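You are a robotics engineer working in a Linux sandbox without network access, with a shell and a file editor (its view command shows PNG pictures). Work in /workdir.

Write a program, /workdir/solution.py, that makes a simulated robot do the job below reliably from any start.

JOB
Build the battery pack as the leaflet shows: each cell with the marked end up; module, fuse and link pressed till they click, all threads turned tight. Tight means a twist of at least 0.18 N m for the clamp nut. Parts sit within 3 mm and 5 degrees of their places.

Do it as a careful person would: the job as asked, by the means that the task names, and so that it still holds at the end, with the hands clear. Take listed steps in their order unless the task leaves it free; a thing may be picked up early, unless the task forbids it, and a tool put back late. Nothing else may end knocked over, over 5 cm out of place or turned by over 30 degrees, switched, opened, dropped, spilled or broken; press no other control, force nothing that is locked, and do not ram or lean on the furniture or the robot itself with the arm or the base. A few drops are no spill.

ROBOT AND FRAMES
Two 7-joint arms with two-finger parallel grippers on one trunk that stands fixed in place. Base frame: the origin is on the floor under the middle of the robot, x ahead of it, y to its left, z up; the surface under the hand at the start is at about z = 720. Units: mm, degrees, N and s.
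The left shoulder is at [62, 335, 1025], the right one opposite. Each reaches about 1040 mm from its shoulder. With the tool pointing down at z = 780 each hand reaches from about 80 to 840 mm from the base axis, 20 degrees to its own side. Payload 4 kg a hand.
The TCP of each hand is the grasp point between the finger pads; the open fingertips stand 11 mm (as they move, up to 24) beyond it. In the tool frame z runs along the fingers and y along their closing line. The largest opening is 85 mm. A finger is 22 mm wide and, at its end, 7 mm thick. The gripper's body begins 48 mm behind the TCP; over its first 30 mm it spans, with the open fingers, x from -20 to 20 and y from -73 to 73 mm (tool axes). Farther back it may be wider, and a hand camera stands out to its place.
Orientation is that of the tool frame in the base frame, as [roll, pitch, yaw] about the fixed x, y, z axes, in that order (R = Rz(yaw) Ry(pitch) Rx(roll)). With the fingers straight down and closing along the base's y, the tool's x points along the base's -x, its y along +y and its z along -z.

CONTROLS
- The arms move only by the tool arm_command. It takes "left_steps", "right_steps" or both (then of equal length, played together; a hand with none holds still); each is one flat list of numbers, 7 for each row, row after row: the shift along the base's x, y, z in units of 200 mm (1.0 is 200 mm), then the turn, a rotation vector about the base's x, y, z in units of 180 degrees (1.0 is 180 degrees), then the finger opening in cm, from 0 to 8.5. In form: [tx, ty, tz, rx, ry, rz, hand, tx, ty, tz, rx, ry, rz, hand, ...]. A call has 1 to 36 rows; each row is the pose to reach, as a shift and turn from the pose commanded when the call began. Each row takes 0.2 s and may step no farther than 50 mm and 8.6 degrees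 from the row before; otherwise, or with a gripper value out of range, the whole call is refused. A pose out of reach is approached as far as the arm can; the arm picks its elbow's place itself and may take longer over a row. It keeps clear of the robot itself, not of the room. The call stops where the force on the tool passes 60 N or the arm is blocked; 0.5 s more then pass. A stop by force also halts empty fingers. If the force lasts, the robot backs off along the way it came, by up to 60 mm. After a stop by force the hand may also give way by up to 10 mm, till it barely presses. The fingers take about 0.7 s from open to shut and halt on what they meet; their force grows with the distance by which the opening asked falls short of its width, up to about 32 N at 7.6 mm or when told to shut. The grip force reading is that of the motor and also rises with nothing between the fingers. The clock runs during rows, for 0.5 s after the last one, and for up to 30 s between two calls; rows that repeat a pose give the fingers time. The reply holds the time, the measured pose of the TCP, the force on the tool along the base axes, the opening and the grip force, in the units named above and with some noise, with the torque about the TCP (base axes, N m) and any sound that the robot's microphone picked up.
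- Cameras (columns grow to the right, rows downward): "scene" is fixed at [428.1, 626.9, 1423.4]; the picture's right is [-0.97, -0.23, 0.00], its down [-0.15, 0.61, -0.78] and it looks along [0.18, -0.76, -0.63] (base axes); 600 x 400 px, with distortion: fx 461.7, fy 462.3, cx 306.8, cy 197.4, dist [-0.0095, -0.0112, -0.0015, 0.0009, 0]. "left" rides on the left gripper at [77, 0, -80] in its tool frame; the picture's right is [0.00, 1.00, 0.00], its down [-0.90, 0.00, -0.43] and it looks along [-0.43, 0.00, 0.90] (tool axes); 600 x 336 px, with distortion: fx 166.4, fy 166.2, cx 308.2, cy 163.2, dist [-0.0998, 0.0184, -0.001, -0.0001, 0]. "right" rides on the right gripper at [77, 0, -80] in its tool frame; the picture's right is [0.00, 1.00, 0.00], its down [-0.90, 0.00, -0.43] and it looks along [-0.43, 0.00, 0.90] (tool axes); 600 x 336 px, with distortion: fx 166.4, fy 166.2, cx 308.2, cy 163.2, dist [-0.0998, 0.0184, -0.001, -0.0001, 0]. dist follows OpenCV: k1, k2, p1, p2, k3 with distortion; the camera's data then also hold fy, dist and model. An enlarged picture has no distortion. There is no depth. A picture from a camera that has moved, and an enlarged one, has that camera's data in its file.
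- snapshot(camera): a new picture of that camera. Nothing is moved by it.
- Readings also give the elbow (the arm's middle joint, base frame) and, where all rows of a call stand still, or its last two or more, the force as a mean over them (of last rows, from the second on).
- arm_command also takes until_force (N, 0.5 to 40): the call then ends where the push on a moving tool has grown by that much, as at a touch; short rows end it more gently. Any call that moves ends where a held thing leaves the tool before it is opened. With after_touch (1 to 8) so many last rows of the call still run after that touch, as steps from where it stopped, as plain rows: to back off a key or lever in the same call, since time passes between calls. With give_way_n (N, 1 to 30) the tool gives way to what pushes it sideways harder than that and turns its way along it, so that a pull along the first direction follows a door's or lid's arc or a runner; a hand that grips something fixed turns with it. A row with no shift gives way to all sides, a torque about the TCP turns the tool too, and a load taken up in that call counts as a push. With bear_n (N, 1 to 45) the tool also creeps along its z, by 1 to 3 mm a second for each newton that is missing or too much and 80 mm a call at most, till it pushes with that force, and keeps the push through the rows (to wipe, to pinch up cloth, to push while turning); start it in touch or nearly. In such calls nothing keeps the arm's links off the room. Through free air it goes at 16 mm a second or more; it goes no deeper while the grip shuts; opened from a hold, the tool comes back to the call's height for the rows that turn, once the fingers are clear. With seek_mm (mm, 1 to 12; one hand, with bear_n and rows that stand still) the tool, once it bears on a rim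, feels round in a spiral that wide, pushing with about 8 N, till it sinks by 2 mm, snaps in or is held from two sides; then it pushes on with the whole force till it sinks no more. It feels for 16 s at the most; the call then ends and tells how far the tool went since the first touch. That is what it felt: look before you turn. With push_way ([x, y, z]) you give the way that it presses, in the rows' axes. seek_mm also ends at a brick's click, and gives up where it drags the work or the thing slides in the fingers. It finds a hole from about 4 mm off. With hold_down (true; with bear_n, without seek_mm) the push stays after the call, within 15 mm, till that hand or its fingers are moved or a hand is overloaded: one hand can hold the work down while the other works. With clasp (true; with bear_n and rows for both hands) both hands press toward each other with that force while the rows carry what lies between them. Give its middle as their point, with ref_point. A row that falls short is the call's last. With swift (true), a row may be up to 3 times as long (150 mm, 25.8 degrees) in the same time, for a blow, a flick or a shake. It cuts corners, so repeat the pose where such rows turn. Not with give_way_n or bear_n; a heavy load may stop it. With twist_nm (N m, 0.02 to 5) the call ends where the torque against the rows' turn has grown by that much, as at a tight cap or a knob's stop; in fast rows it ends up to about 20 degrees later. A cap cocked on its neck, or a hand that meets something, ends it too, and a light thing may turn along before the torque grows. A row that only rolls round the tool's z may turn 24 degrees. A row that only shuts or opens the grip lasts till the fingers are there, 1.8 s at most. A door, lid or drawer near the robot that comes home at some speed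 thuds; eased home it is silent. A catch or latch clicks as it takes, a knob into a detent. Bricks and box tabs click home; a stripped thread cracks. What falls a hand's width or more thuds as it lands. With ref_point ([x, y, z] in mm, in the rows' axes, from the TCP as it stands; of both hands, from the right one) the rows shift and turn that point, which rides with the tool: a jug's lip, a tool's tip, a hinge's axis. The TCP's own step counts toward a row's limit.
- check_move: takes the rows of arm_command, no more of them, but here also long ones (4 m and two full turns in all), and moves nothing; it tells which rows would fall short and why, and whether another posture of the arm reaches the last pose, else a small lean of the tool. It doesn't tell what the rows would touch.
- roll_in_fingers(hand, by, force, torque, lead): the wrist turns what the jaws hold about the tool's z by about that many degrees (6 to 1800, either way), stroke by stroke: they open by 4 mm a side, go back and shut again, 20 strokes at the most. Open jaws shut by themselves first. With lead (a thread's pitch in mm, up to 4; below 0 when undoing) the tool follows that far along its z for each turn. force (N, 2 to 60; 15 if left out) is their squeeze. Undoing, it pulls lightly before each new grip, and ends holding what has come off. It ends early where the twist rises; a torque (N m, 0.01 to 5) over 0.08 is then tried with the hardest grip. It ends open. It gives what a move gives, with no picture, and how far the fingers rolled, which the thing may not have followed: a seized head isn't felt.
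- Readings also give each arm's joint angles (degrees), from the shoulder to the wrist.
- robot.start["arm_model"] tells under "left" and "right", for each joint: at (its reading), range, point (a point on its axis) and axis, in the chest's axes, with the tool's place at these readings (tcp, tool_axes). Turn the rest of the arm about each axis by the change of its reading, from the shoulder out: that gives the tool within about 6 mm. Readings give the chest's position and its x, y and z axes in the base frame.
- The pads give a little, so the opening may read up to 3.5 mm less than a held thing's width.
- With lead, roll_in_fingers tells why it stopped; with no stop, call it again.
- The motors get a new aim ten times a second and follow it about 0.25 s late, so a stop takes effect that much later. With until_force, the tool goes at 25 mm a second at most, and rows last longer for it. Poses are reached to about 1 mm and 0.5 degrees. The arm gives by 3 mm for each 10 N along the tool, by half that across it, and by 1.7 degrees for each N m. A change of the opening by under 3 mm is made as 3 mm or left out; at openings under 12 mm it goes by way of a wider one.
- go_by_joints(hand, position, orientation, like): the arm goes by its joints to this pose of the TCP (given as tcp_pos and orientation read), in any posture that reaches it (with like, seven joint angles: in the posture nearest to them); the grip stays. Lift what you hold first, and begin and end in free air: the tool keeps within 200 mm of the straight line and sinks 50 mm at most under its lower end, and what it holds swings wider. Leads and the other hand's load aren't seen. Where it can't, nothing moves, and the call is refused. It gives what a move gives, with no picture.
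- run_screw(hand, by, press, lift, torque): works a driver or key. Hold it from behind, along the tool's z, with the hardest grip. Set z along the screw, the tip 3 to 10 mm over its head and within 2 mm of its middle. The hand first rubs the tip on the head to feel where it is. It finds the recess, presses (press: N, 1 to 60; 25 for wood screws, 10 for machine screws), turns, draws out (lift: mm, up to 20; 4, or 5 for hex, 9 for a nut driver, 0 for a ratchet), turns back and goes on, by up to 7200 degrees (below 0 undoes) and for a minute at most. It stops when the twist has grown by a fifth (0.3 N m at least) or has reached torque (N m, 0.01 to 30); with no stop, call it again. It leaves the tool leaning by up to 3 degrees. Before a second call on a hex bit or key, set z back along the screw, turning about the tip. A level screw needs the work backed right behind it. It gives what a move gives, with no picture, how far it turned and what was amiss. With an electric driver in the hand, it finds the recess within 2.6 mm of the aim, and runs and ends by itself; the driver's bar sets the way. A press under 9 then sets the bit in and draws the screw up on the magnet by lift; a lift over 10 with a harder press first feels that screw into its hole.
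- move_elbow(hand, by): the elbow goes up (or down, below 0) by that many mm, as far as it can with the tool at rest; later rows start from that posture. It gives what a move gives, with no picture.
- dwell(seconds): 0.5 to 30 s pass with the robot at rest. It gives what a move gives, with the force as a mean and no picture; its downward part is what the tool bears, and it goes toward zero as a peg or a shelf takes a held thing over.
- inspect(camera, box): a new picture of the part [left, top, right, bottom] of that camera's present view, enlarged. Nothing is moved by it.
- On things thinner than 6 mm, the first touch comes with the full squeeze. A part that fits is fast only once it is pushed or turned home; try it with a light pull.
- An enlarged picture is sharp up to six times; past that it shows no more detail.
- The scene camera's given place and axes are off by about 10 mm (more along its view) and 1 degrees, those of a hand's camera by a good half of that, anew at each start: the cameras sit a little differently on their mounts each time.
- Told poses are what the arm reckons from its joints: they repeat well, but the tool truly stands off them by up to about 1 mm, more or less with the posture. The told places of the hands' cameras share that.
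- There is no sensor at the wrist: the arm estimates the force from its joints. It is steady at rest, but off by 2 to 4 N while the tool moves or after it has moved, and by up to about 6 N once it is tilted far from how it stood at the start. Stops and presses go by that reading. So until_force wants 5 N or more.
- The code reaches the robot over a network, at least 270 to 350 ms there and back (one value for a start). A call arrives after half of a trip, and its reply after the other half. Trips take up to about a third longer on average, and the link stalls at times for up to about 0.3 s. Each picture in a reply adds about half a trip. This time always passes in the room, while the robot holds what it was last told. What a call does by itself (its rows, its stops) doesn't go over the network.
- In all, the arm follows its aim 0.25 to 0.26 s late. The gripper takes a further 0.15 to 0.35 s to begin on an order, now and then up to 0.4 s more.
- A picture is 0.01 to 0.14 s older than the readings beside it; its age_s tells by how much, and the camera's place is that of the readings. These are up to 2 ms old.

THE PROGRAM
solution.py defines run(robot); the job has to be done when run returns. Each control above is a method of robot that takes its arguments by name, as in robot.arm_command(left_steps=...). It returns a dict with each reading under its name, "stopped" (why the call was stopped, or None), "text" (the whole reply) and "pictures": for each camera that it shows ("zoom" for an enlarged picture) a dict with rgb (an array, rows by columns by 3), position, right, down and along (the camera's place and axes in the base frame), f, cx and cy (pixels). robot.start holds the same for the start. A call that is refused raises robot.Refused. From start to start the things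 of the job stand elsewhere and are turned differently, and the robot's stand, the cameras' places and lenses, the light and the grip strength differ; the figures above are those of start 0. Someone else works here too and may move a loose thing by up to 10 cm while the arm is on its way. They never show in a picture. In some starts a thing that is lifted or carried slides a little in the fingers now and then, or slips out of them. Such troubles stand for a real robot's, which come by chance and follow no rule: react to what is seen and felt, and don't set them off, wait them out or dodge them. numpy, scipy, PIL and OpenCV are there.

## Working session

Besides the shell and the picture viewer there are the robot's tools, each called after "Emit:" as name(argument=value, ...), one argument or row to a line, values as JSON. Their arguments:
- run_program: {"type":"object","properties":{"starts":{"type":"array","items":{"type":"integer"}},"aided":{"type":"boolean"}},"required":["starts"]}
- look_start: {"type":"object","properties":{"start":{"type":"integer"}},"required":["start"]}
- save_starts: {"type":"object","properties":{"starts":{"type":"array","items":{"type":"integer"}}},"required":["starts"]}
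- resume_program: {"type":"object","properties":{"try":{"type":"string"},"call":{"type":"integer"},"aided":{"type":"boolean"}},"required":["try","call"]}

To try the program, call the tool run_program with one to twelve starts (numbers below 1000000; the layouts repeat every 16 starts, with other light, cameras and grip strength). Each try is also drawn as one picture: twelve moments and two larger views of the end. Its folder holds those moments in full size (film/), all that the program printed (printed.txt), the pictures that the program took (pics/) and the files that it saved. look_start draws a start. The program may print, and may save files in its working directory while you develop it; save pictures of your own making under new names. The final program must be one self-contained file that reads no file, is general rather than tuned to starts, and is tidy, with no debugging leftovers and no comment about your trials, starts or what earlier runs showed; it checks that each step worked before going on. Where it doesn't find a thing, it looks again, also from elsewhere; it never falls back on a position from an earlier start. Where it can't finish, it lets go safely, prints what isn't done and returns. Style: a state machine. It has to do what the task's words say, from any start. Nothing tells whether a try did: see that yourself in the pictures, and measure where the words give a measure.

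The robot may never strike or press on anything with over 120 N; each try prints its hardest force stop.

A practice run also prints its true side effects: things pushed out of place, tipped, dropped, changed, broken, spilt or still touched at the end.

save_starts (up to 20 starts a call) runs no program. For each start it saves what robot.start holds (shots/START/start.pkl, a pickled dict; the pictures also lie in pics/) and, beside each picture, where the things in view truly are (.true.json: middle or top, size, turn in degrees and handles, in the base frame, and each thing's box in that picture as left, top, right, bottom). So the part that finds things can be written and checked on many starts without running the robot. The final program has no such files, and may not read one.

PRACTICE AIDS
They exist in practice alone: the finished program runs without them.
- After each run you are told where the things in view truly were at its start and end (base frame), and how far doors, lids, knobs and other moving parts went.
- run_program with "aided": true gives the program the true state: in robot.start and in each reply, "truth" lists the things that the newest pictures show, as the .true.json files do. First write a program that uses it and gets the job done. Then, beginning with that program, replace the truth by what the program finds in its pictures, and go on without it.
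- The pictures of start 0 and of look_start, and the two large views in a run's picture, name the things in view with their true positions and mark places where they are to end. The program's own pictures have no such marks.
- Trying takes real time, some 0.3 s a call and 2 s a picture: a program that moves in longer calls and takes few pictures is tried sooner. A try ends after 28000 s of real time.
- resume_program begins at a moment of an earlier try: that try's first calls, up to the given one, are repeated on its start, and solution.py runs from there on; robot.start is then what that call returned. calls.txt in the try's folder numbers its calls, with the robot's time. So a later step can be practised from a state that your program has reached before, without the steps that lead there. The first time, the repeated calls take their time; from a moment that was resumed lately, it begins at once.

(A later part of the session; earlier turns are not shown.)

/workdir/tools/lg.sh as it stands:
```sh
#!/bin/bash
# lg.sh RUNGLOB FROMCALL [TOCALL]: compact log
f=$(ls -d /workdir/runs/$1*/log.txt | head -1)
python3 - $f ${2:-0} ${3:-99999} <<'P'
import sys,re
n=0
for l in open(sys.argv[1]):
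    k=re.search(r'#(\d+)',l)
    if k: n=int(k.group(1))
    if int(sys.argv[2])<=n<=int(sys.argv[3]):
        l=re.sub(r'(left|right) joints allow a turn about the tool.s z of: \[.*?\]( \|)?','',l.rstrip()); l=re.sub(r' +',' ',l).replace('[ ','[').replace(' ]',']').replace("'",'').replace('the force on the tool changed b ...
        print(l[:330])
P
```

```bash
cd /workdir; awk 'NR%12==0' /tmp/mon.txt | head -12
cat > tools/at.sh <<'E'
#!/bin/bash
# at.sh RUN PATTERN NLINES [occurrence] : compact log from the line that matches
/workdir/tools/lg.sh $1 | grep -v "w85.0\|^CHOOSE\| tq " | awk -v p="$2" -v n=$3 -v k=${4:-1} '$0~p{c++} c>=k&&n-->0' | cut -c1-${W:-190}
E
chmod +x tools/at.sh; tools/at.sh 027_start324 "FETCH.*link>link" 42; echo; tools/at.sh 027_start325 "FETCH.*fuse>fuse" 36
```

```text
FETCH #605 t1674 link>link [561.23 -143.44 726.] l-55/90:0.1 l-55/0:1.4
 #607 t1679 r p[399.3 -520.4 1019.4] w30.8 F[-1 -1 0] j[-28 7 71 172]
 #609 t1685 l p[561.2 -131. 805.4] w30.8 F[0 -1 0] j[-56 -1 19 82]
 fit 610_p26 confirm link step [-0.07 -1.73 -0. -0. 0. 0.4] [0.96 0.91] err [0.2 -1.17 -0.] tilt 90.0/90
 #611 t1687 l p[560.9 -132.8 790.9] w30.8 F[1 1 0] j[-56 -1 17 83]
 #612 t1690 l {uf8} p[561.1 -133.2 745.4] w30.8 F[1 -1 2] j[-56 1 15 85]
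 #613 t1692 l p[561.1 -133.1 745.8] w21.8 F[0 -1 2] j[-56 1 15 85]
 #614 t1694 l p[560.2 -132.9 805.8] w21.8 F[0 1 0] j[-56 0 18 81]
INSERT #614 t1694
 #616 t1702 l p[634. -77.8 865.] w21.8 F[1 -3 1] j[-6 51 39 97]
 label (12, array([-1.39, -1.07, -0.62, 0.65]))
 fit 618_o37 check_hold link step [0. 0. 0. 0. 0. 0.] [0.] err [-1.62 0.54 -3.77] tilt 0.1/0
 #620 t1706 l p[632.6 -79.5 865.2] w21.8 F[1 -2 1] j[-6 51 40 97]
 #621 t1707 l p[632.2 -79.1 821.3] w21.8 F[2 -3 1] j[-4 54 35 92]
 #622 t1710 l {uf8} p[633.2 -79.1 779.1] w21.8 F[2 -3 -1] j[0 55 31 88]
 #623 t1713 l {uf9} p[633.3 -80.4 773.8] w21.8 F[2 -2 0] j[0 55 30 87] STOP10: TOUCH
 #624 t1716 l {bear_n: 9} p[633.7 -80.5 773.6] w21.8 F[0 0 10] j[2 56 30 86]
PRESS #624 t1716
 #625 t1719 l {bear_n: 18} p[634.2 -81.1 773.5] w21.8 F[-3 2 18] j[2 57 29 85]
 #626 t1722 l {bear_n: 28} p[635.5 -81.9 773.1] w21.8 F[-7 4 29] j[3 57 29 84]
RELEASE #626 t1722
 #627 t1724 l p[635.5 -82. 773.] w27.7 F[1 -2 -2] j[3 57 29 83]
 #628 t1727 l p[633. -79.8 810.4] w27.7 F[2 -2 0] j[-3 54 34 91]
 fit 629_o38 release link step [0.95 -2.08 0. -0. -0. 0.2] [0.11] err [-12.16 -1.7 13.17] tilt 1.8/107
PRESS_HOME #629 t1727
 #631 t1733 l p[399.4 520. 1020.2] w27.7 F[1 -2 -1] j[-22 6 71 174]
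 #633 t1740 r p[613.6 -79. 900.4] w0.0 F[-1 -4 -1] j[4 6 47 -30]
 label (7, array([0.72, 0.38, -0.03, -0.3]))
 #636 t1743 r p[653.9 -78.1 850.2] w0.0 F[-1 -1 2] j[4 5 45 -28]
 #637 t1744 r p[653.6 -78.4 815.] w0.0 F[-1 -2 0] j[4 5 40 -29]
 #638 t1748 r {uf8} p[653.8 -79. 786.] w0.0 F[-2 -3 -1] j[4 5 37 -29]
PRINT Setback in press_home: the fingertips did not come down where they should
 truth [(cradle, [677, -3, 765], 0), (cell, [697, -14, 764], 0), (cell, [698, -39, 764], 180), (cell, [697, 33, 764], 0), (cell, [696, 57, 764], 180), (cell, [696, 82, 764], 0), (cell, [697,
RECOVER #638 t1748
 #639 t1751 r p[653.9 -78.7 877.6] w0.0 F[-1 -2 -1] j[4 5 48 -28]
 #640 t1752 l p[399.6 519.8 1020.3] w27.7 F[1 -1 0] j[-22 6 71 174]
 #641 t1753 l p[399.6 519.8 1020.3] w27.7 F[1 -1 0] j[-22 6 71 174]
 #642 t1755 r p[653.6 -78.9 899.8] w0.0 F[-1 -3 0] j[4 5 51 -28]
 #643 t1756 r p[519.5 -79.2 999.3] w0.0 F[-1 -3 -1] j[4 8 56 -35]
UNFOLD #643 t1756
 #644 t1760 l go_by_joints{position: [480, 330, 1040]} p[480.4 330.1 1039.9] w27.7 F[0 0 0] j[-26 8 76 132]
 #645 t1769 r go_by_joints{position: [480, -330, 1040]} p[480.3 -330. 1039.9] w0.0 F[-1 0 -2] j[-27 8 76 132]

FETCH #709 t1773 fuse>fuse [543. 43.44 724.5] l-55/60:0.1 l-55/-8:1.6
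 #711 t1778 r p[400. -520.6 1018.9] w37.6 F[0 1 1] j[-52 17 72 162]
 #713 t1784 l p[549.3 54.5 804.9] w37.6 F[-2 -1 1] j[-53 0 70 108]
 fit 714_p25 confirm fuse step [-1.8 2.07 -0. -0. 0. 0.43] [0.97 0.76] err [-1.53 1.69 0.5] tilt 90.0/90
 #715 t1785 l p[547.3 57. 789.8] w37.6 F[-6 -2 1] j[-52 1 68 109]
 #716 t1788 l {uf8} p[547.9 56.7 745.2] w37.6 F[-4 -1 0] j[-51 2 67 112]
 #717 t1790 l p[547.8 56.8 745.4] w28.9 F[-3 -2 0] j[-51 2 67 112]
 #718 t1792 l p[547.3 57.2 805.4] w28.9 F[-3 0 0] j[-53 0 69 108]
INSERT #718 t1792
 #720 t1796 l p[586.9 -78.7 866.6] w28.9 F[-4 0 -2] j[-13 64 34 92]
 label (15, array([-2.68, 1.62, 0.08, -0.56]))
 fit 722_o34 check_hold fuse step [0.2 -0. 0.55 0. 0.01 -0.] [0.9] err [-2.35 0.03 0.57] tilt 0.2/0
 #724 t1800 l p[583.7 -77. 867.1] w28.9 F[-3 0 -2] j[-13 64 33 92]
 #725 t1801 l p[583.4 -76.5 823.5] w28.9 F[-1 3 -3] j[-8 70 28 83]
 #726 t1804 l {uf8} p[583.7 -76.7 781.8] w28.9 F[-1 1 -3] j[-4 76 24 75]
 #727 t1806 l {uf9} p[583.8 -77.2 780.6] w28.9 F[-2 1 -2] j[-3 78 24 72] STOP7: TOUCH
 #728 t1809 l {bear_n: 9} p[584.8 -77.9 780.5] w28.9 F[-6 2 9] j[-3 78 24 72]
 #729 t1821 l {bear_n: 9, seek_mm: 4} p[588.4 -71.6 769.1] w28.9 F[-2 0 -3] j[-4 75 25 74] the left tool went since the first touch: [3.5, 6.2, -11.3] | STOP2: it sank and bears again, or is
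PRESS #729 t1821
 #730 t1824 l {bear_n: 18} p[589.5 -73. 768.4] w28.9 F[-10 4 18] j[-1 78 24 69]
 #731 t1827 l {bear_n: 28} p[590.2 -73.1 768.1] w28.9 F[-16 8 27] j[-1 79 24 68]
RELEASE #731 t1827
 #732 t1829 l p[589.7 -74. 767.8] w34.8 F[-4 0 -3] j[-1 79 24 68]
 #733 t1832 l p[588.5 -71.3 805.] w34.8 F[-3 1 -2] j[-8 70 29 81]
 fit 734_o35 release fuse step [0.67 0.13 -0.01 0. -0. -0.29] [0.47] err [-13.1 3.54 6.3] tilt 1.4/50
PRESS_HOME #734 t1832
 #736 t1838 l p[399.5 519.3 1020.9] w34.8 F[-4 -2 1] j[-38 10 72 169]
 #738 t1845 r p[566.7 -76.3 896.9] w0.0 F[0 1 0] j[-10 7 66 -40]
 label (7, array([-1.96, -6.35, -0.2 , 0.08]))
 #741 t1848 r p[605.2 -82.5 846.7] w0.0 F[1 0 1] j[-10 8 64 -39]
 #742 t1849 r p[604.4 -82.6 812.1] w0.0 F[1 2 1] j[-10 9 59 -39]
 #743 t1852 r {uf8} p[604.5 -82.8 782.7] w0.0 F[2 1 1] j[-9 9 56 -39]
PRINT Setback in press_home: the fingertips did not come down where they should
 truth [(cradle, [633, -75, 765], 0), (cell, [639, -161, 764], 180), (cell, [647, -114, 764], 180), (cell, [643, -138, 764], 0), (cell, [655, -67, 764], 180), (cell, [659, -43, 764], 0), (ce
RECOVER #743 t1852
 #744 t1856 r p[604.8 -82.7 877.9] w0.0 F[2 1 0] j[-10 7 68 -38]
```

```bash
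cd /workdir; wc -l src/*.py; ls tools; ls runs | tail -20
```

```text
  147 src/a_base.py
  179 src/b_parts.py
  106 src/c_view.py
  269 src/c_vision.py
  109 src/c_zbench.py
  203 src/d_hand.py
  218 src/e_plan.py
  141 src/f_world.py
  467 src/g_build.py
 1839 total
026_start3: whole job done (in pieces). recover/move_back/ghosts/shunned written. Link snap 20-32N. Next: broad aided runs (starts 320+layout), look at slips.
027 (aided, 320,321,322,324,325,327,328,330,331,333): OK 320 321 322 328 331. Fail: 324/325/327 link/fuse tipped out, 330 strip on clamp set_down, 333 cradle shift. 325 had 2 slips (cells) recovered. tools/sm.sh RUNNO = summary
__pycache__
at.sh
cal.pkl
ck.py
dev.py
devrun.py
exp2.py
exp_base.py
geo.py
lg.sh
meas.py
mont.py
opt.json
opt.sh
pal.npy
plotw.py
showfit.py
sm.sh
t_cal.py
t_close.py
t_dims.py
t_find.py
t_mod.py
t_plan.py
t_strip.py
t_world.py
world.pkl
x0_right.npy
018_start2
018_start3
019_start3
020_start3
021_start3
022_start3
023_start3
024_start3
025_start3
026_start3
027_start320
027_start321
027_start322
027_start324
027_start325
027_start327
027_start328
027_start330
027_start331
027_start333
```

```bash
cd /workdir; cat src/a_base.py src/b_parts.py src/c_view.py
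```

```text
"""Builds the battery pack with two arms, guided by their hand cameras.

Lengths are in mm, angles in degrees, forces in N. A pose is a 4 x 4 matrix. The cradle's frame
lies in the middle of its label: x points from the sockets to the cells, y along the row, z up.
"""
import itertools
import re
from dataclasses import dataclass, field
from functools import cached_property

import cv2
import numpy as np
from numpy.linalg import inv, norm
from scipy.optimize import least_squares
from scipy.spatial import cKDTree
from scipy.spatial.transform import Rotation

TABLE = 720.0
UP = np.array([0.0, 0.0, 1.0])
NO_LOAD = np.zeros((0, 3))


class Setback(Exception):
    """A step did not work; the state machine looks round and tries again."""


# ---------------------------------------------------------------- geometry

def frame(x=0.0, y=0.0, z=0.0, roll=0.0, pitch=0.0, yaw=0.0):
    pose = np.eye(4)
    pose[:3, :3] = Rotation.from_euler("xyz", [roll, pitch, yaw], degrees=True).as_matrix()
    pose[:3, 3] = x, y, z
    return pose


def pointing(point, yaw=0.0, lean=0.0):
    """Tool pose with the fingers down; a positive lean lowers the camera's side."""
    return frame(*point, pitch=180 - lean, yaw=yaw)


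def apply(pose, points):
    return np.asarray(points, float) @ pose[:3, :3].T + pose[:3, 3]


def shifted(pose, shift):
    pose = pose.copy()
    pose[:3, 3] += shift
    return pose


def stepped(pose, step):
    """The pose shifted by step[:3] and turned about its own origin by the rotation vector step[3:]."""
    pose = shifted(pose, step[:3])
    pose[:3, :3] = cv2.Rodrigues(np.radians(np.asarray(step[3:], float)))[0] @ pose[:3, :3]
    return pose


def step_between(start, end):
    turn = Rotation.from_matrix(end[:3, :3] @ start[:3, :3].T).as_rotvec(degrees=True)
    return np.r_[end[:3, 3] - start[:3, 3], turn]


def unit(vectors):
    return vectors / np.maximum(norm(vectors, axis=-1, keepdims=True), 1e-9)


def dot(a, b):
    return np.sum(a * b, axis=-1)


def angle(a, b):
    return np.degrees(np.arccos(np.clip(dot(unit(a), unit(b)), -1, 1)))


def angle_about(axis, a, b):
    return np.degrees(np.arctan2(dot(axis, np.cross(a, b)), dot(a, b)))


def heading(pose):
    return np.degrees(np.arctan2(pose[1, 0], pose[0, 0]))


def spaced(low, high, gap):
    return np.linspace(low, high, int(np.ceil((high - low) / gap)) + 1)


def grid(*axes):
    return np.stack(np.meshgrid(*axes, indexing="ij"), -1).reshape(-1, len(axes)).astype(float)


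def sample(items, most):
    return items[np.random.default_rng(0).permutation(len(items))[:most]]


def excess(value, start, span):
    """A penalty that begins at start and is 1 a span further on."""
    return np.maximum((value - start) / span, 0) ** 2


# ---------------------------------------------------------------- the gripper's shape

def tip_length(opening):
    """How far the fingertips stand beyond the TCP."""
    return np.interp(opening, [0, 20, 40, 60, 85], [24.3, 24.3, 22.8, 19.0, 11.0])


def gripper_boxes(opening, stroke=0.0):
    """Low and high corners of boxes round the gripper as it shuts by the stroke; the pads come first."""
    tip, inner = tip_length(opening - stroke), opening / 2
    finger = [[(-11, inner - stroke / 2, tip - 38), (11, inner + 7.5, tip)],
              [(-7, inner, tip - 38), (7, inner + 12.5, tip - 6.5)],
              [(-14.5, inner, tip - 50), (14.5, inner + 32, tip - 38)],
              [(-20, max(inner - 8, 0), -50), (20, inner + 20, tip - 44)],
              [(-8, inner, -88), (8, max(63, inner + 34), tip - 50)]]
    both = [box for (x0, y0, z0), (x1, y1, z1) in finger
            for box in ([(x0, y0, z0), (x1, y1, z1)], [(x0, -y1, z0), (x1, -y0, z1)])]
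    body = [[(-20, -42, -100), (20, 42, -48)], [(-38, -38, -140), (38, 38, -100)],
            [(-46, -46, -310), (46, 46, -140)], [(-55, -25, -118), (-20, 25, -82)],
            [(20, -21, -118), (98, 21, -83)], [(35, -47, -165), (80, 47, -140)]]
    return np.array(both + body, float)


def bounds(points):
    """The box round the points as a list of one box, or of none."""
    return np.array([[points.min(axis=0), points.max(axis=0)]]) if len(points) else np.zeros((0, 2, 3))


def box_corners(boxes):
    picks = np.array(list(itertools.product((0, 1), repeat=3)))
    return boxes[:, picks, np.arange(3)].reshape(-1, 3)


def box_distance(boxes, points):
    """The smallest distance between any box and any point; negative inside."""
    if not len(points):
        return np.inf
    beyond = np.maximum(boxes[:, None, 0] - points, points - boxes[:, None, 1])
    return (norm(np.maximum(beyond, 0), axis=2) + np.minimum(beyond.max(axis=2), 0)).min()


def crosses(boxes, eye, points):
    """Which lines of sight from the eye to the points pass through a box."""
    rays = np.where(np.abs(points - eye) < 1e-6, 1e-6, points - eye)
    cuts = (boxes[:, None] - eye) / rays[None, :, None]
    enter, leave = cuts.min(axis=2).max(axis=2), cuts.max(axis=2).min(axis=2)
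    return ((enter < leave) & (enter < 1) & (leave > 0)).any(axis=0)


# ---------------------------------------------------------------- the parts' shapes

# Hue range, saturation range and value range of each colour once the mat has its known tint.
COLOURS = {
    "red": ((-20, 11), (0.42, 1), (0.15, 2)), "orange": ((11, 33), (0.6, 1), (0.2, 2)),
    "yellow": ((40, 66), (0.6, 1), (0.2, 2)), "wood": ((22, 50), (0.25, 0.6), (0.25, 2)),
    "green": ((95, 175), (0.28, 1), (0.1, 2)), "blue": ((216, 243), (0.4, 1), (0.16, 2)),
    "purple": ((246, 295), (0.3, 1), (0.12, 2)), "mat": ((190, 228), (0.2, 0.5), (0.33, 2)),
    "pale": ((-60, 300), (0, 0.2), (0.36, 2)), "dark": ((-60, 300), (0, 1), (0, 0.3)),
}
COLOUR_CODE = {name: code for code, name in enumerate(COLOURS, 1)}
VIVID = [COLOUR_CODE[name] for name in ("red", "orange", "yellow", "green", "blue", "purple")]
MAT_TINT = np.array([110.0, 140.0, 165.0])


class Solid:
    """An upright convex prism of one colour."""

    def __init__(self, outline, bottom, top, colour):
        self.outline, self.bottom, self.top, self.colour = np.array(outline, float), bottom, top, colour
        self.corners = np.array([(*point, z) for z in (bottom, top) for point in self.outline])
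        self.sides = np.roll(self.outline, -1, axis=0) - self.outline
        flanks = unit(np.c_[self.sides[:, 1], -self.sides[:, 0]])
        self.normals = np.vstack([np.c_[flanks, np.zeros(len(flanks))], UP, -UP])
        self.offsets = np.r_[dot(flanks, self.outline), top, -bottom]

    def depth(self, points):
        """How deep the points lie in the solid; negative outside."""
        return (self.offsets - points @ self.normals.T).min(axis=1)

    def entry(self, eye, rays):
        """After how many of its lengths each ray from the eye enters the solid; infinite if it misses."""
        slope = rays @ self.normals.T
        cuts = (self.offsets - self.normals @ eye) / np.where(np.abs(slope) < 1e-9, 1e-9, slope)
        enter, leave = np.where(slope < 0, cuts, 0).max(axis=1), np.where(slope < 0, np.inf, cuts).min(axis=1)
        return np.where(enter < leave, enter, np.inf)

    def skin(self, gap, inset=0.0):
        """Points on the surface with their normals, at least inset from the rims."""
        lengths = np.r_[0, np.cumsum(norm(self.sides, axis=1))]
        along = spaced(0, lengths[-1], gap)[:-1] + inset if inset or len(self.sides) > 4 else np.concatenate(
            [spaced(low, high, gap)[:-1] for low, high in zip(lengths, lengths[1:])])
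        side = np.minimum(np.searchsorted(lengths, along, "right") - 1, len(self.sides) - 1)
        rim = self.outline[side] + unit(self.sides[side]) * (along - lengths[side])[:, None]
        heights = spaced(self.bottom + inset, self.top - inset, gap) if self.top - self.bottom >= 2 * inset else []
        face = grid(*[spaced(low + inset, max(high - inset, low + inset), gap)
                      for low, high in zip(self.outline.min(axis=0), self.outline.max(axis=0))])
        face = face[(self.offsets[:-2] - face @ self.normals[:-2, :2].T).min(axis=1) > inset - 0.01]
        layers = [(rim, z, self.normals[side]) for z in heights]
        layers += [(face, self.top, [UP] * len(face)), (face, self.bottom, [-UP] * len(face))]
        return (np.vstack([np.c_[flat, np.full(len(flat), z)] for flat, z, _ in layers]),
                np.vstack([np.reshape(normals, (-1, 3)) for _, _, normals in layers]))


def block(length, width, bottom, top, colour, x=0.0, y=0.0):
    corners = np.array([(-1, -1), (1, -1), (1, 1), (-1, 1)]) * (length / 2, width / 2)
    return Solid(corners + (x, y), bottom, top, colour)


def rod(diameter, bottom, top, colour, x=0.0, y=0.0):
    turns = np.radians(np.arange(0, 360, 15))
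    return Solid(np.c_[np.cos(turns), np.sin(turns)] * diameter / 2 + (x, y), bottom, top, colour)


@dataclass(eq=False)
class Kind:
    """What a part looks like. Its frame has z up when it is built in; the first solid is its body."""
    name: str
    solids: list
    period: float = 180.0                       # it is the same after this turn about z; 0 if it is round
    holes: list = field(default_factory=list)   # upright holes, as solids
    gap: float = 4.0                            # spacing of the points whose colours are compared
    buried: float = -np.inf                     # below this level it may be hidden in a hole
    rests: list = field(default_factory=list)   # how it is found lying: pitch, and height over the table
    falls: list = field(default_factory=list)   # the same for the other ways it may lie after a fall
    lookalikes: list = field(default_factory=lambda: [np.eye(4)])   # turns that leave its outline the same
    pins: bool = False                          # whether the solids after its body are pins

    @property
    def colour(self):
        return self.solids[0].colour

    @cached_property
    def corners(self):
        return np.vstack([solid.corners for solid in self.solids])

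    @cached_property
    def points(self):
        """Points all over the part, for keeping the gripper clear of it."""
        return np.vstack([solid.skin(4.0)[0] for solid in self.solids])

    @cached_property
    def spots(self):
        """Points of known colour on the outside, their normals and their colour codes."""
        found = []
        for solid in (solid for solid in self.solids if solid.colour):
            points, normals = solid.skin(min(self.gap, np.ptp(solid.corners, axis=0).max() / 5), 1.5)
            covered = [other.depth(points + normals * 0.3) > 0 for other in self.solids if other is not solid]
            covered += [hole.depth(points) > -1.5 for hole in self.holes]
            keep = ~np.any(covered + [np.zeros(len(points), bool)], axis=0)
            found.append(np.c_[points, normals, np.full(len(points), COLOUR_CODE[solid.colour])][keep])
        found = np.vstack(found)
        return found[:, :3], found[:, 3:6], found[:, 6].astype(int)

    @cached_property
    def halo(self):
        """Points a little way off the body, where its colour must not show when seen across their normals."""
        points, normals = self.solids[0].skin(2 * self.gap)
        points = points + 6 * normals
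        keep = np.all([solid.depth(points) < -3 for solid in self.solids if solid.colour], axis=0)
        if self.size[2] < 2:
            return points[keep & (normals[:, 2] == 0)], normals[keep & (normals[:, 2] == 0)] * 0.55
        return points[keep], normals[keep]

    @cached_property
    def spins(self):
        return np.array([frame(yaw=yaw) for yaw in np.arange(0, 360, self.period or 15)])

    @cached_property
    def size(self):
        return np.ptp(self.solids[0].corners, axis=0)

    @property
    def long(self):
        return bool(self.size[1] > 100)

    def colours_along(self, eye, rays):
        """The code of the colour that each ray from the eye meets first; 0 for none."""
        entries = [np.full(len(rays), 1e9)] + [solid.entry(eye, rays) for solid in self.solids]
        return np.array([0] + [COLOUR_CODE.get(solid.colour, 0) for solid in self.solids])[np.argmin(entries, axis=0)]

    def turns(self, pitch):
        """The ways in which it can lie with this pitch, as far as they look different."""
        if not self.period and pitch % 180 == 0:
            return [frame(pitch=pitch)]
        step = 4 if self.long else 15
        return [frame(pitch=pitch, yaw=yaw) for yaw in range(0, 360 if self.period != 180 else 180, step)]


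SLOT_Y = (np.arange(8) - 3.5) * 24.0
POSTS = (-108.0, 108.0)
ROW_X, POST_TOP, BLOCK_TOP, PLATE = 22.0, 79.0, 24.0, 12.0

CRADLE = Kind("cradle", period=360, gap=7, solids=[
    *[block(12, 21, -0.1, 0.1, "red", 0, y) for y in SLOT_Y[1::2]],
    *[block(0.2, 21, 8, 20, "red", 8, y) for y in SLOT_Y[1::2]],
    block(14, 26, 0, 10.8, "yellow", -25, -75), block(14, 36, 0, 12.6, None, -25, -12),
    block(11, 36, 0, 7.7, None, -25, 60), block(90, 240, -PLATE, -0.1, "dark", 2),
    block(28, 196, 0, BLOCK_TOP, None, ROW_X + 0.1),
    *[rod(5.8, 0, POST_TOP, None, ROW_X, y) for y in POSTS]])
CELL = Kind(
    "cell", period=0, gap=5, buried=-12, rests=[(0, 32.5), (0, 38.5), (180, 32.5), (180, 38.5)], falls=[(90, 9.2)],
    solids=[rod(18.4, -23, 23, "green"), rod(18.4, 23, 30, "red"), rod(18.4, -30, -23, "dark"),
            rod(18.4, 30, 31.5, "green"), rod(18.4, -32.3, -30, "green"), rod(15.3, 31.5, 31.7, "red"),
            rod(6.4, 31.7, 32.5, None), rod(13.8, -32.5, -32.3, "pale")])
CLAMP = Kind(
    "clamp", gap=9, rests=[(0, 12.5)],
    solids=[block(26.8, 231.6, -2.5, 0, "orange"), block(26, 194.5, -12.7, -2.5, "orange")],
    holes=[*[rod(11, -13, 0, None, 0, y) for y in SLOT_Y], *[rod(7.2, -3, 0, None, 0, y) for y in POSTS]])
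STRIP = Kind(
    "contact strip", gap=7, rests=[(0, 4.5), (0, 14), (-24, 10.5), (24, 10.5), (-42, 10), (42, 10)],
    solids=[block(26.2, 231.8, -0.1, 0, "green"), block(26, 231.6, -1.6, -0.1, None), block(20, 15, 0, 12, "pale"),
            *[block(10, 34, 0, 0.1, None, 0, y) for y in (-72, -24, 24, 72)],
            *[rod(6, -4.5, -1.6, None, 0, y) for y in SLOT_Y]],
    holes=[rod(7.2, -1.6, 0, None, 0, y) for y in POSTS])
NUT = Kind(
    "nut", period=0, rests=[(0, 9.7)],
    solids=[rod(25.5, -4.8, 4.8, "purple"), rod(12, -9.8, -4.8, None)], holes=[rod(6.7, -10, 5, None)])
MODULE = Kind(
    "guard module", period=360, gap=3, rests=[(0, 8.3), (-35, 8.5), (35, 8.5)], lookalikes=[frame(), frame(yaw=180)],
    solids=[block(24, 46, -1.6, 0, "blue"), block(17, 24, 0, 9.1, None, 0, -6), block(17, 24, 9.1, 9.2, "pale", 0, -6),
            Solid([(-12, 23), (-12, 14), (-3, 23)], 0, 0.1, "pale"), block(5, 29.5, -8.4, -1.6, None)])
FUSE = Kind(
    "fuse", rests=[(90, 4.5)], lookalikes=[frame(), frame(roll=180)], pins=True,
    solids=[block(8.6, 28.6, -9.4, 9.4, "red"), *[block(0.8, 8, -20.5, -9.4, None, 0, y) for y in (-8, 8)]])
LINK = Kind(
    "link", rests=[(90, 6)], lookalikes=[frame(roll=roll) for roll in (0, 90, 180, 270)], pins=True,
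    solids=[block(11.2, 21.4, -10.5, 10.5, "yellow"), *[rod(3.6, -20.5, -10.5, None, 0, y) for y in (-5.5, 5.5)]])

# ---------------------------------------------------------------- pictures

HIDDEN = 255


def picture_pose(picture):
    pose = np.eye(4)
    axes = np.array([picture["right"], picture["down"], picture["along"]]).T
    pose[:3, :3], pose[:3, 3] = Rotation.from_matrix(axes).as_matrix(), picture["position"]
    return pose


class Camera:
    """A hand camera: where it is said to sit, the measured correction to that, and its colour cast."""

    def __init__(self, picture, tool):
        self.f, self.centre = picture["f"], np.array([picture["cx"], picture["cy"]])
        self.distortion = picture["dist"][:2]
        self.size = np.array(picture["rgb"].shape[1::-1], float)
        self.told = inv(tool) @ picture_pose(picture)
        self.correction = np.eye(4)
        self.gain = np.ones(3)
        self.rise = 0.0         # how much higher its arm truly stands than it reckons

    @property
    def on_tool(self):
        return self.told @ self.correction

    def box_round(self, tool, points):
        local = apply(inv(tool @ self.on_tool), points)
        flat = np.clip(local[:, :2] / np.maximum(local[:, 2:], 1), -2, 2)
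        radius = np.minimum(dot(flat, flat), 4)[:, None]
        pixels = self.centre + self.f * flat * (1 + self.distortion[0] * radius + self.distortion[1] * radius ** 2)
        low, high = np.clip(pixels.min(axis=0), 0, self.size), np.clip(pixels.max(axis=0), 0, self.size)
        half = np.clip((high - low) / 2 + 2, self.size / 12, self.size / 2)
        middle = np.clip((low + high) / 2, half, self.size - half)
        return np.clip(np.r_[middle - half, middle + half], 0, np.r_[self.size, self.size])


class View:
    """An undistorted picture, with the pose and the opening of the hand that took it."""

    def __init__(self, picture, camera, opening):
        self.rgb, self.f, self.centre = picture["rgb"], picture["f"], np.array([picture["cx"], picture["cy"]])
        self.camera, self.told, self.opening = camera, picture_pose(picture), opening

    @property
    def tool(self):
        return shifted(self.told @ inv(self.camera.told), UP * self.camera.rise)

    @property
    def pose(self):
        return shifted(self.told @ self.camera.correction, UP * self.camera.rise)

    def project(self, points):
        pose = self.pose
        local = (points - pose[:3, 3]) @ pose[:3, :3]
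        return self.centre + self.f * local[..., :2] / np.maximum(local[..., 2:], 1e-3)

    def shows(self, points, margin=0.0):
        """Which points lie in the picture, or no more than margin outside it."""
        half = np.array(self.rgb.shape[1::-1]) / 2
        depth = (points - self.pose[:3, 3]) @ self.pose[:3, 2]
        outside = (np.abs(self.project(points) - half) - half).max(axis=1)
        return (depth > 30) & (outside * depth < margin * self.f)

    @cached_property
    def colours(self):
        """The colour code of each pixel; 0 for none of the known ones, HIDDEN behind the fingers."""
        tinted = cv2.GaussianBlur(self.rgb.astype(np.float32), (0, 0), 0.7) * np.float32(self.camera.gain / 255)
        hsv = cv2.cvtColor(tinted, cv2.COLOR_RGB2HSV)
        hsv[..., 0] = (hsv[..., 0] + 60) % 360 - 60
        codes = np.zeros(hsv.shape[:2], np.uint8)
        for name, ranges in reversed(COLOURS.items()):
            codes[cv2.inRange(hsv, *np.transpose(ranges)) > 0] = COLOUR_CODE[name]
        for box in gripper_boxes(self.opening)[:6] + [[-1.0] * 3, [1.0] * 3]:
            pixels = self.project(apply(self.tool, box_corners(box[None])))
            cv2.fillConvexPoly(codes, cv2.convexHull(pixels.round().astype(np.int32)), HIDDEN)
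        return np.pad(codes[1:-1, 1:-1], 1, constant_values=HIDDEN)

    def refresh(self):
        """To be called when the camera's calibration has changed."""
        self.__dict__.pop("colours", None)

    def colour_at(self, pixels):
        height, width = self.colours.shape
        return self.colours[np.clip(pixels[..., 1] + 0.5, 0, height - 1).astype(int),
                            np.clip(pixels[..., 0] + 0.5, 0, width - 1).astype(int)]

    def rgb_at(self, pixels):
        return cv2.remap(self.rgb, pixels.astype(np.float32), None, cv2.INTER_LINEAR).astype(np.float32)

    def ray_to_height(self, pixels, height):
        rays = np.c_[(pixels - self.centre) / self.f, np.ones(len(pixels))] @ self.pose[:3, :3].T
        return self.pose[:3, 3] + rays * (height - self.pose[2, 3]) / rays[:, 2:]


def balance_colours(camera, views):
    """Sets the camera's gains so that the mat, the commonest bluish thing on the bench, has its tint."""
    bench = grid(spaced(500, 760, 6), spaced(-350, 300, 6), [TABLE])
    seen = np.vstack([view.rgb_at(view.project(bench)[None])[0] for view in views])
    seen = seen[seen.sum(axis=1) > 120]
    blueness = (seen[:, 2] - seen[:, 0]) / seen.sum(axis=1)
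    camera.gain = MAT_TINT / np.median(seen[blueness > np.median(blueness)], axis=0)
```

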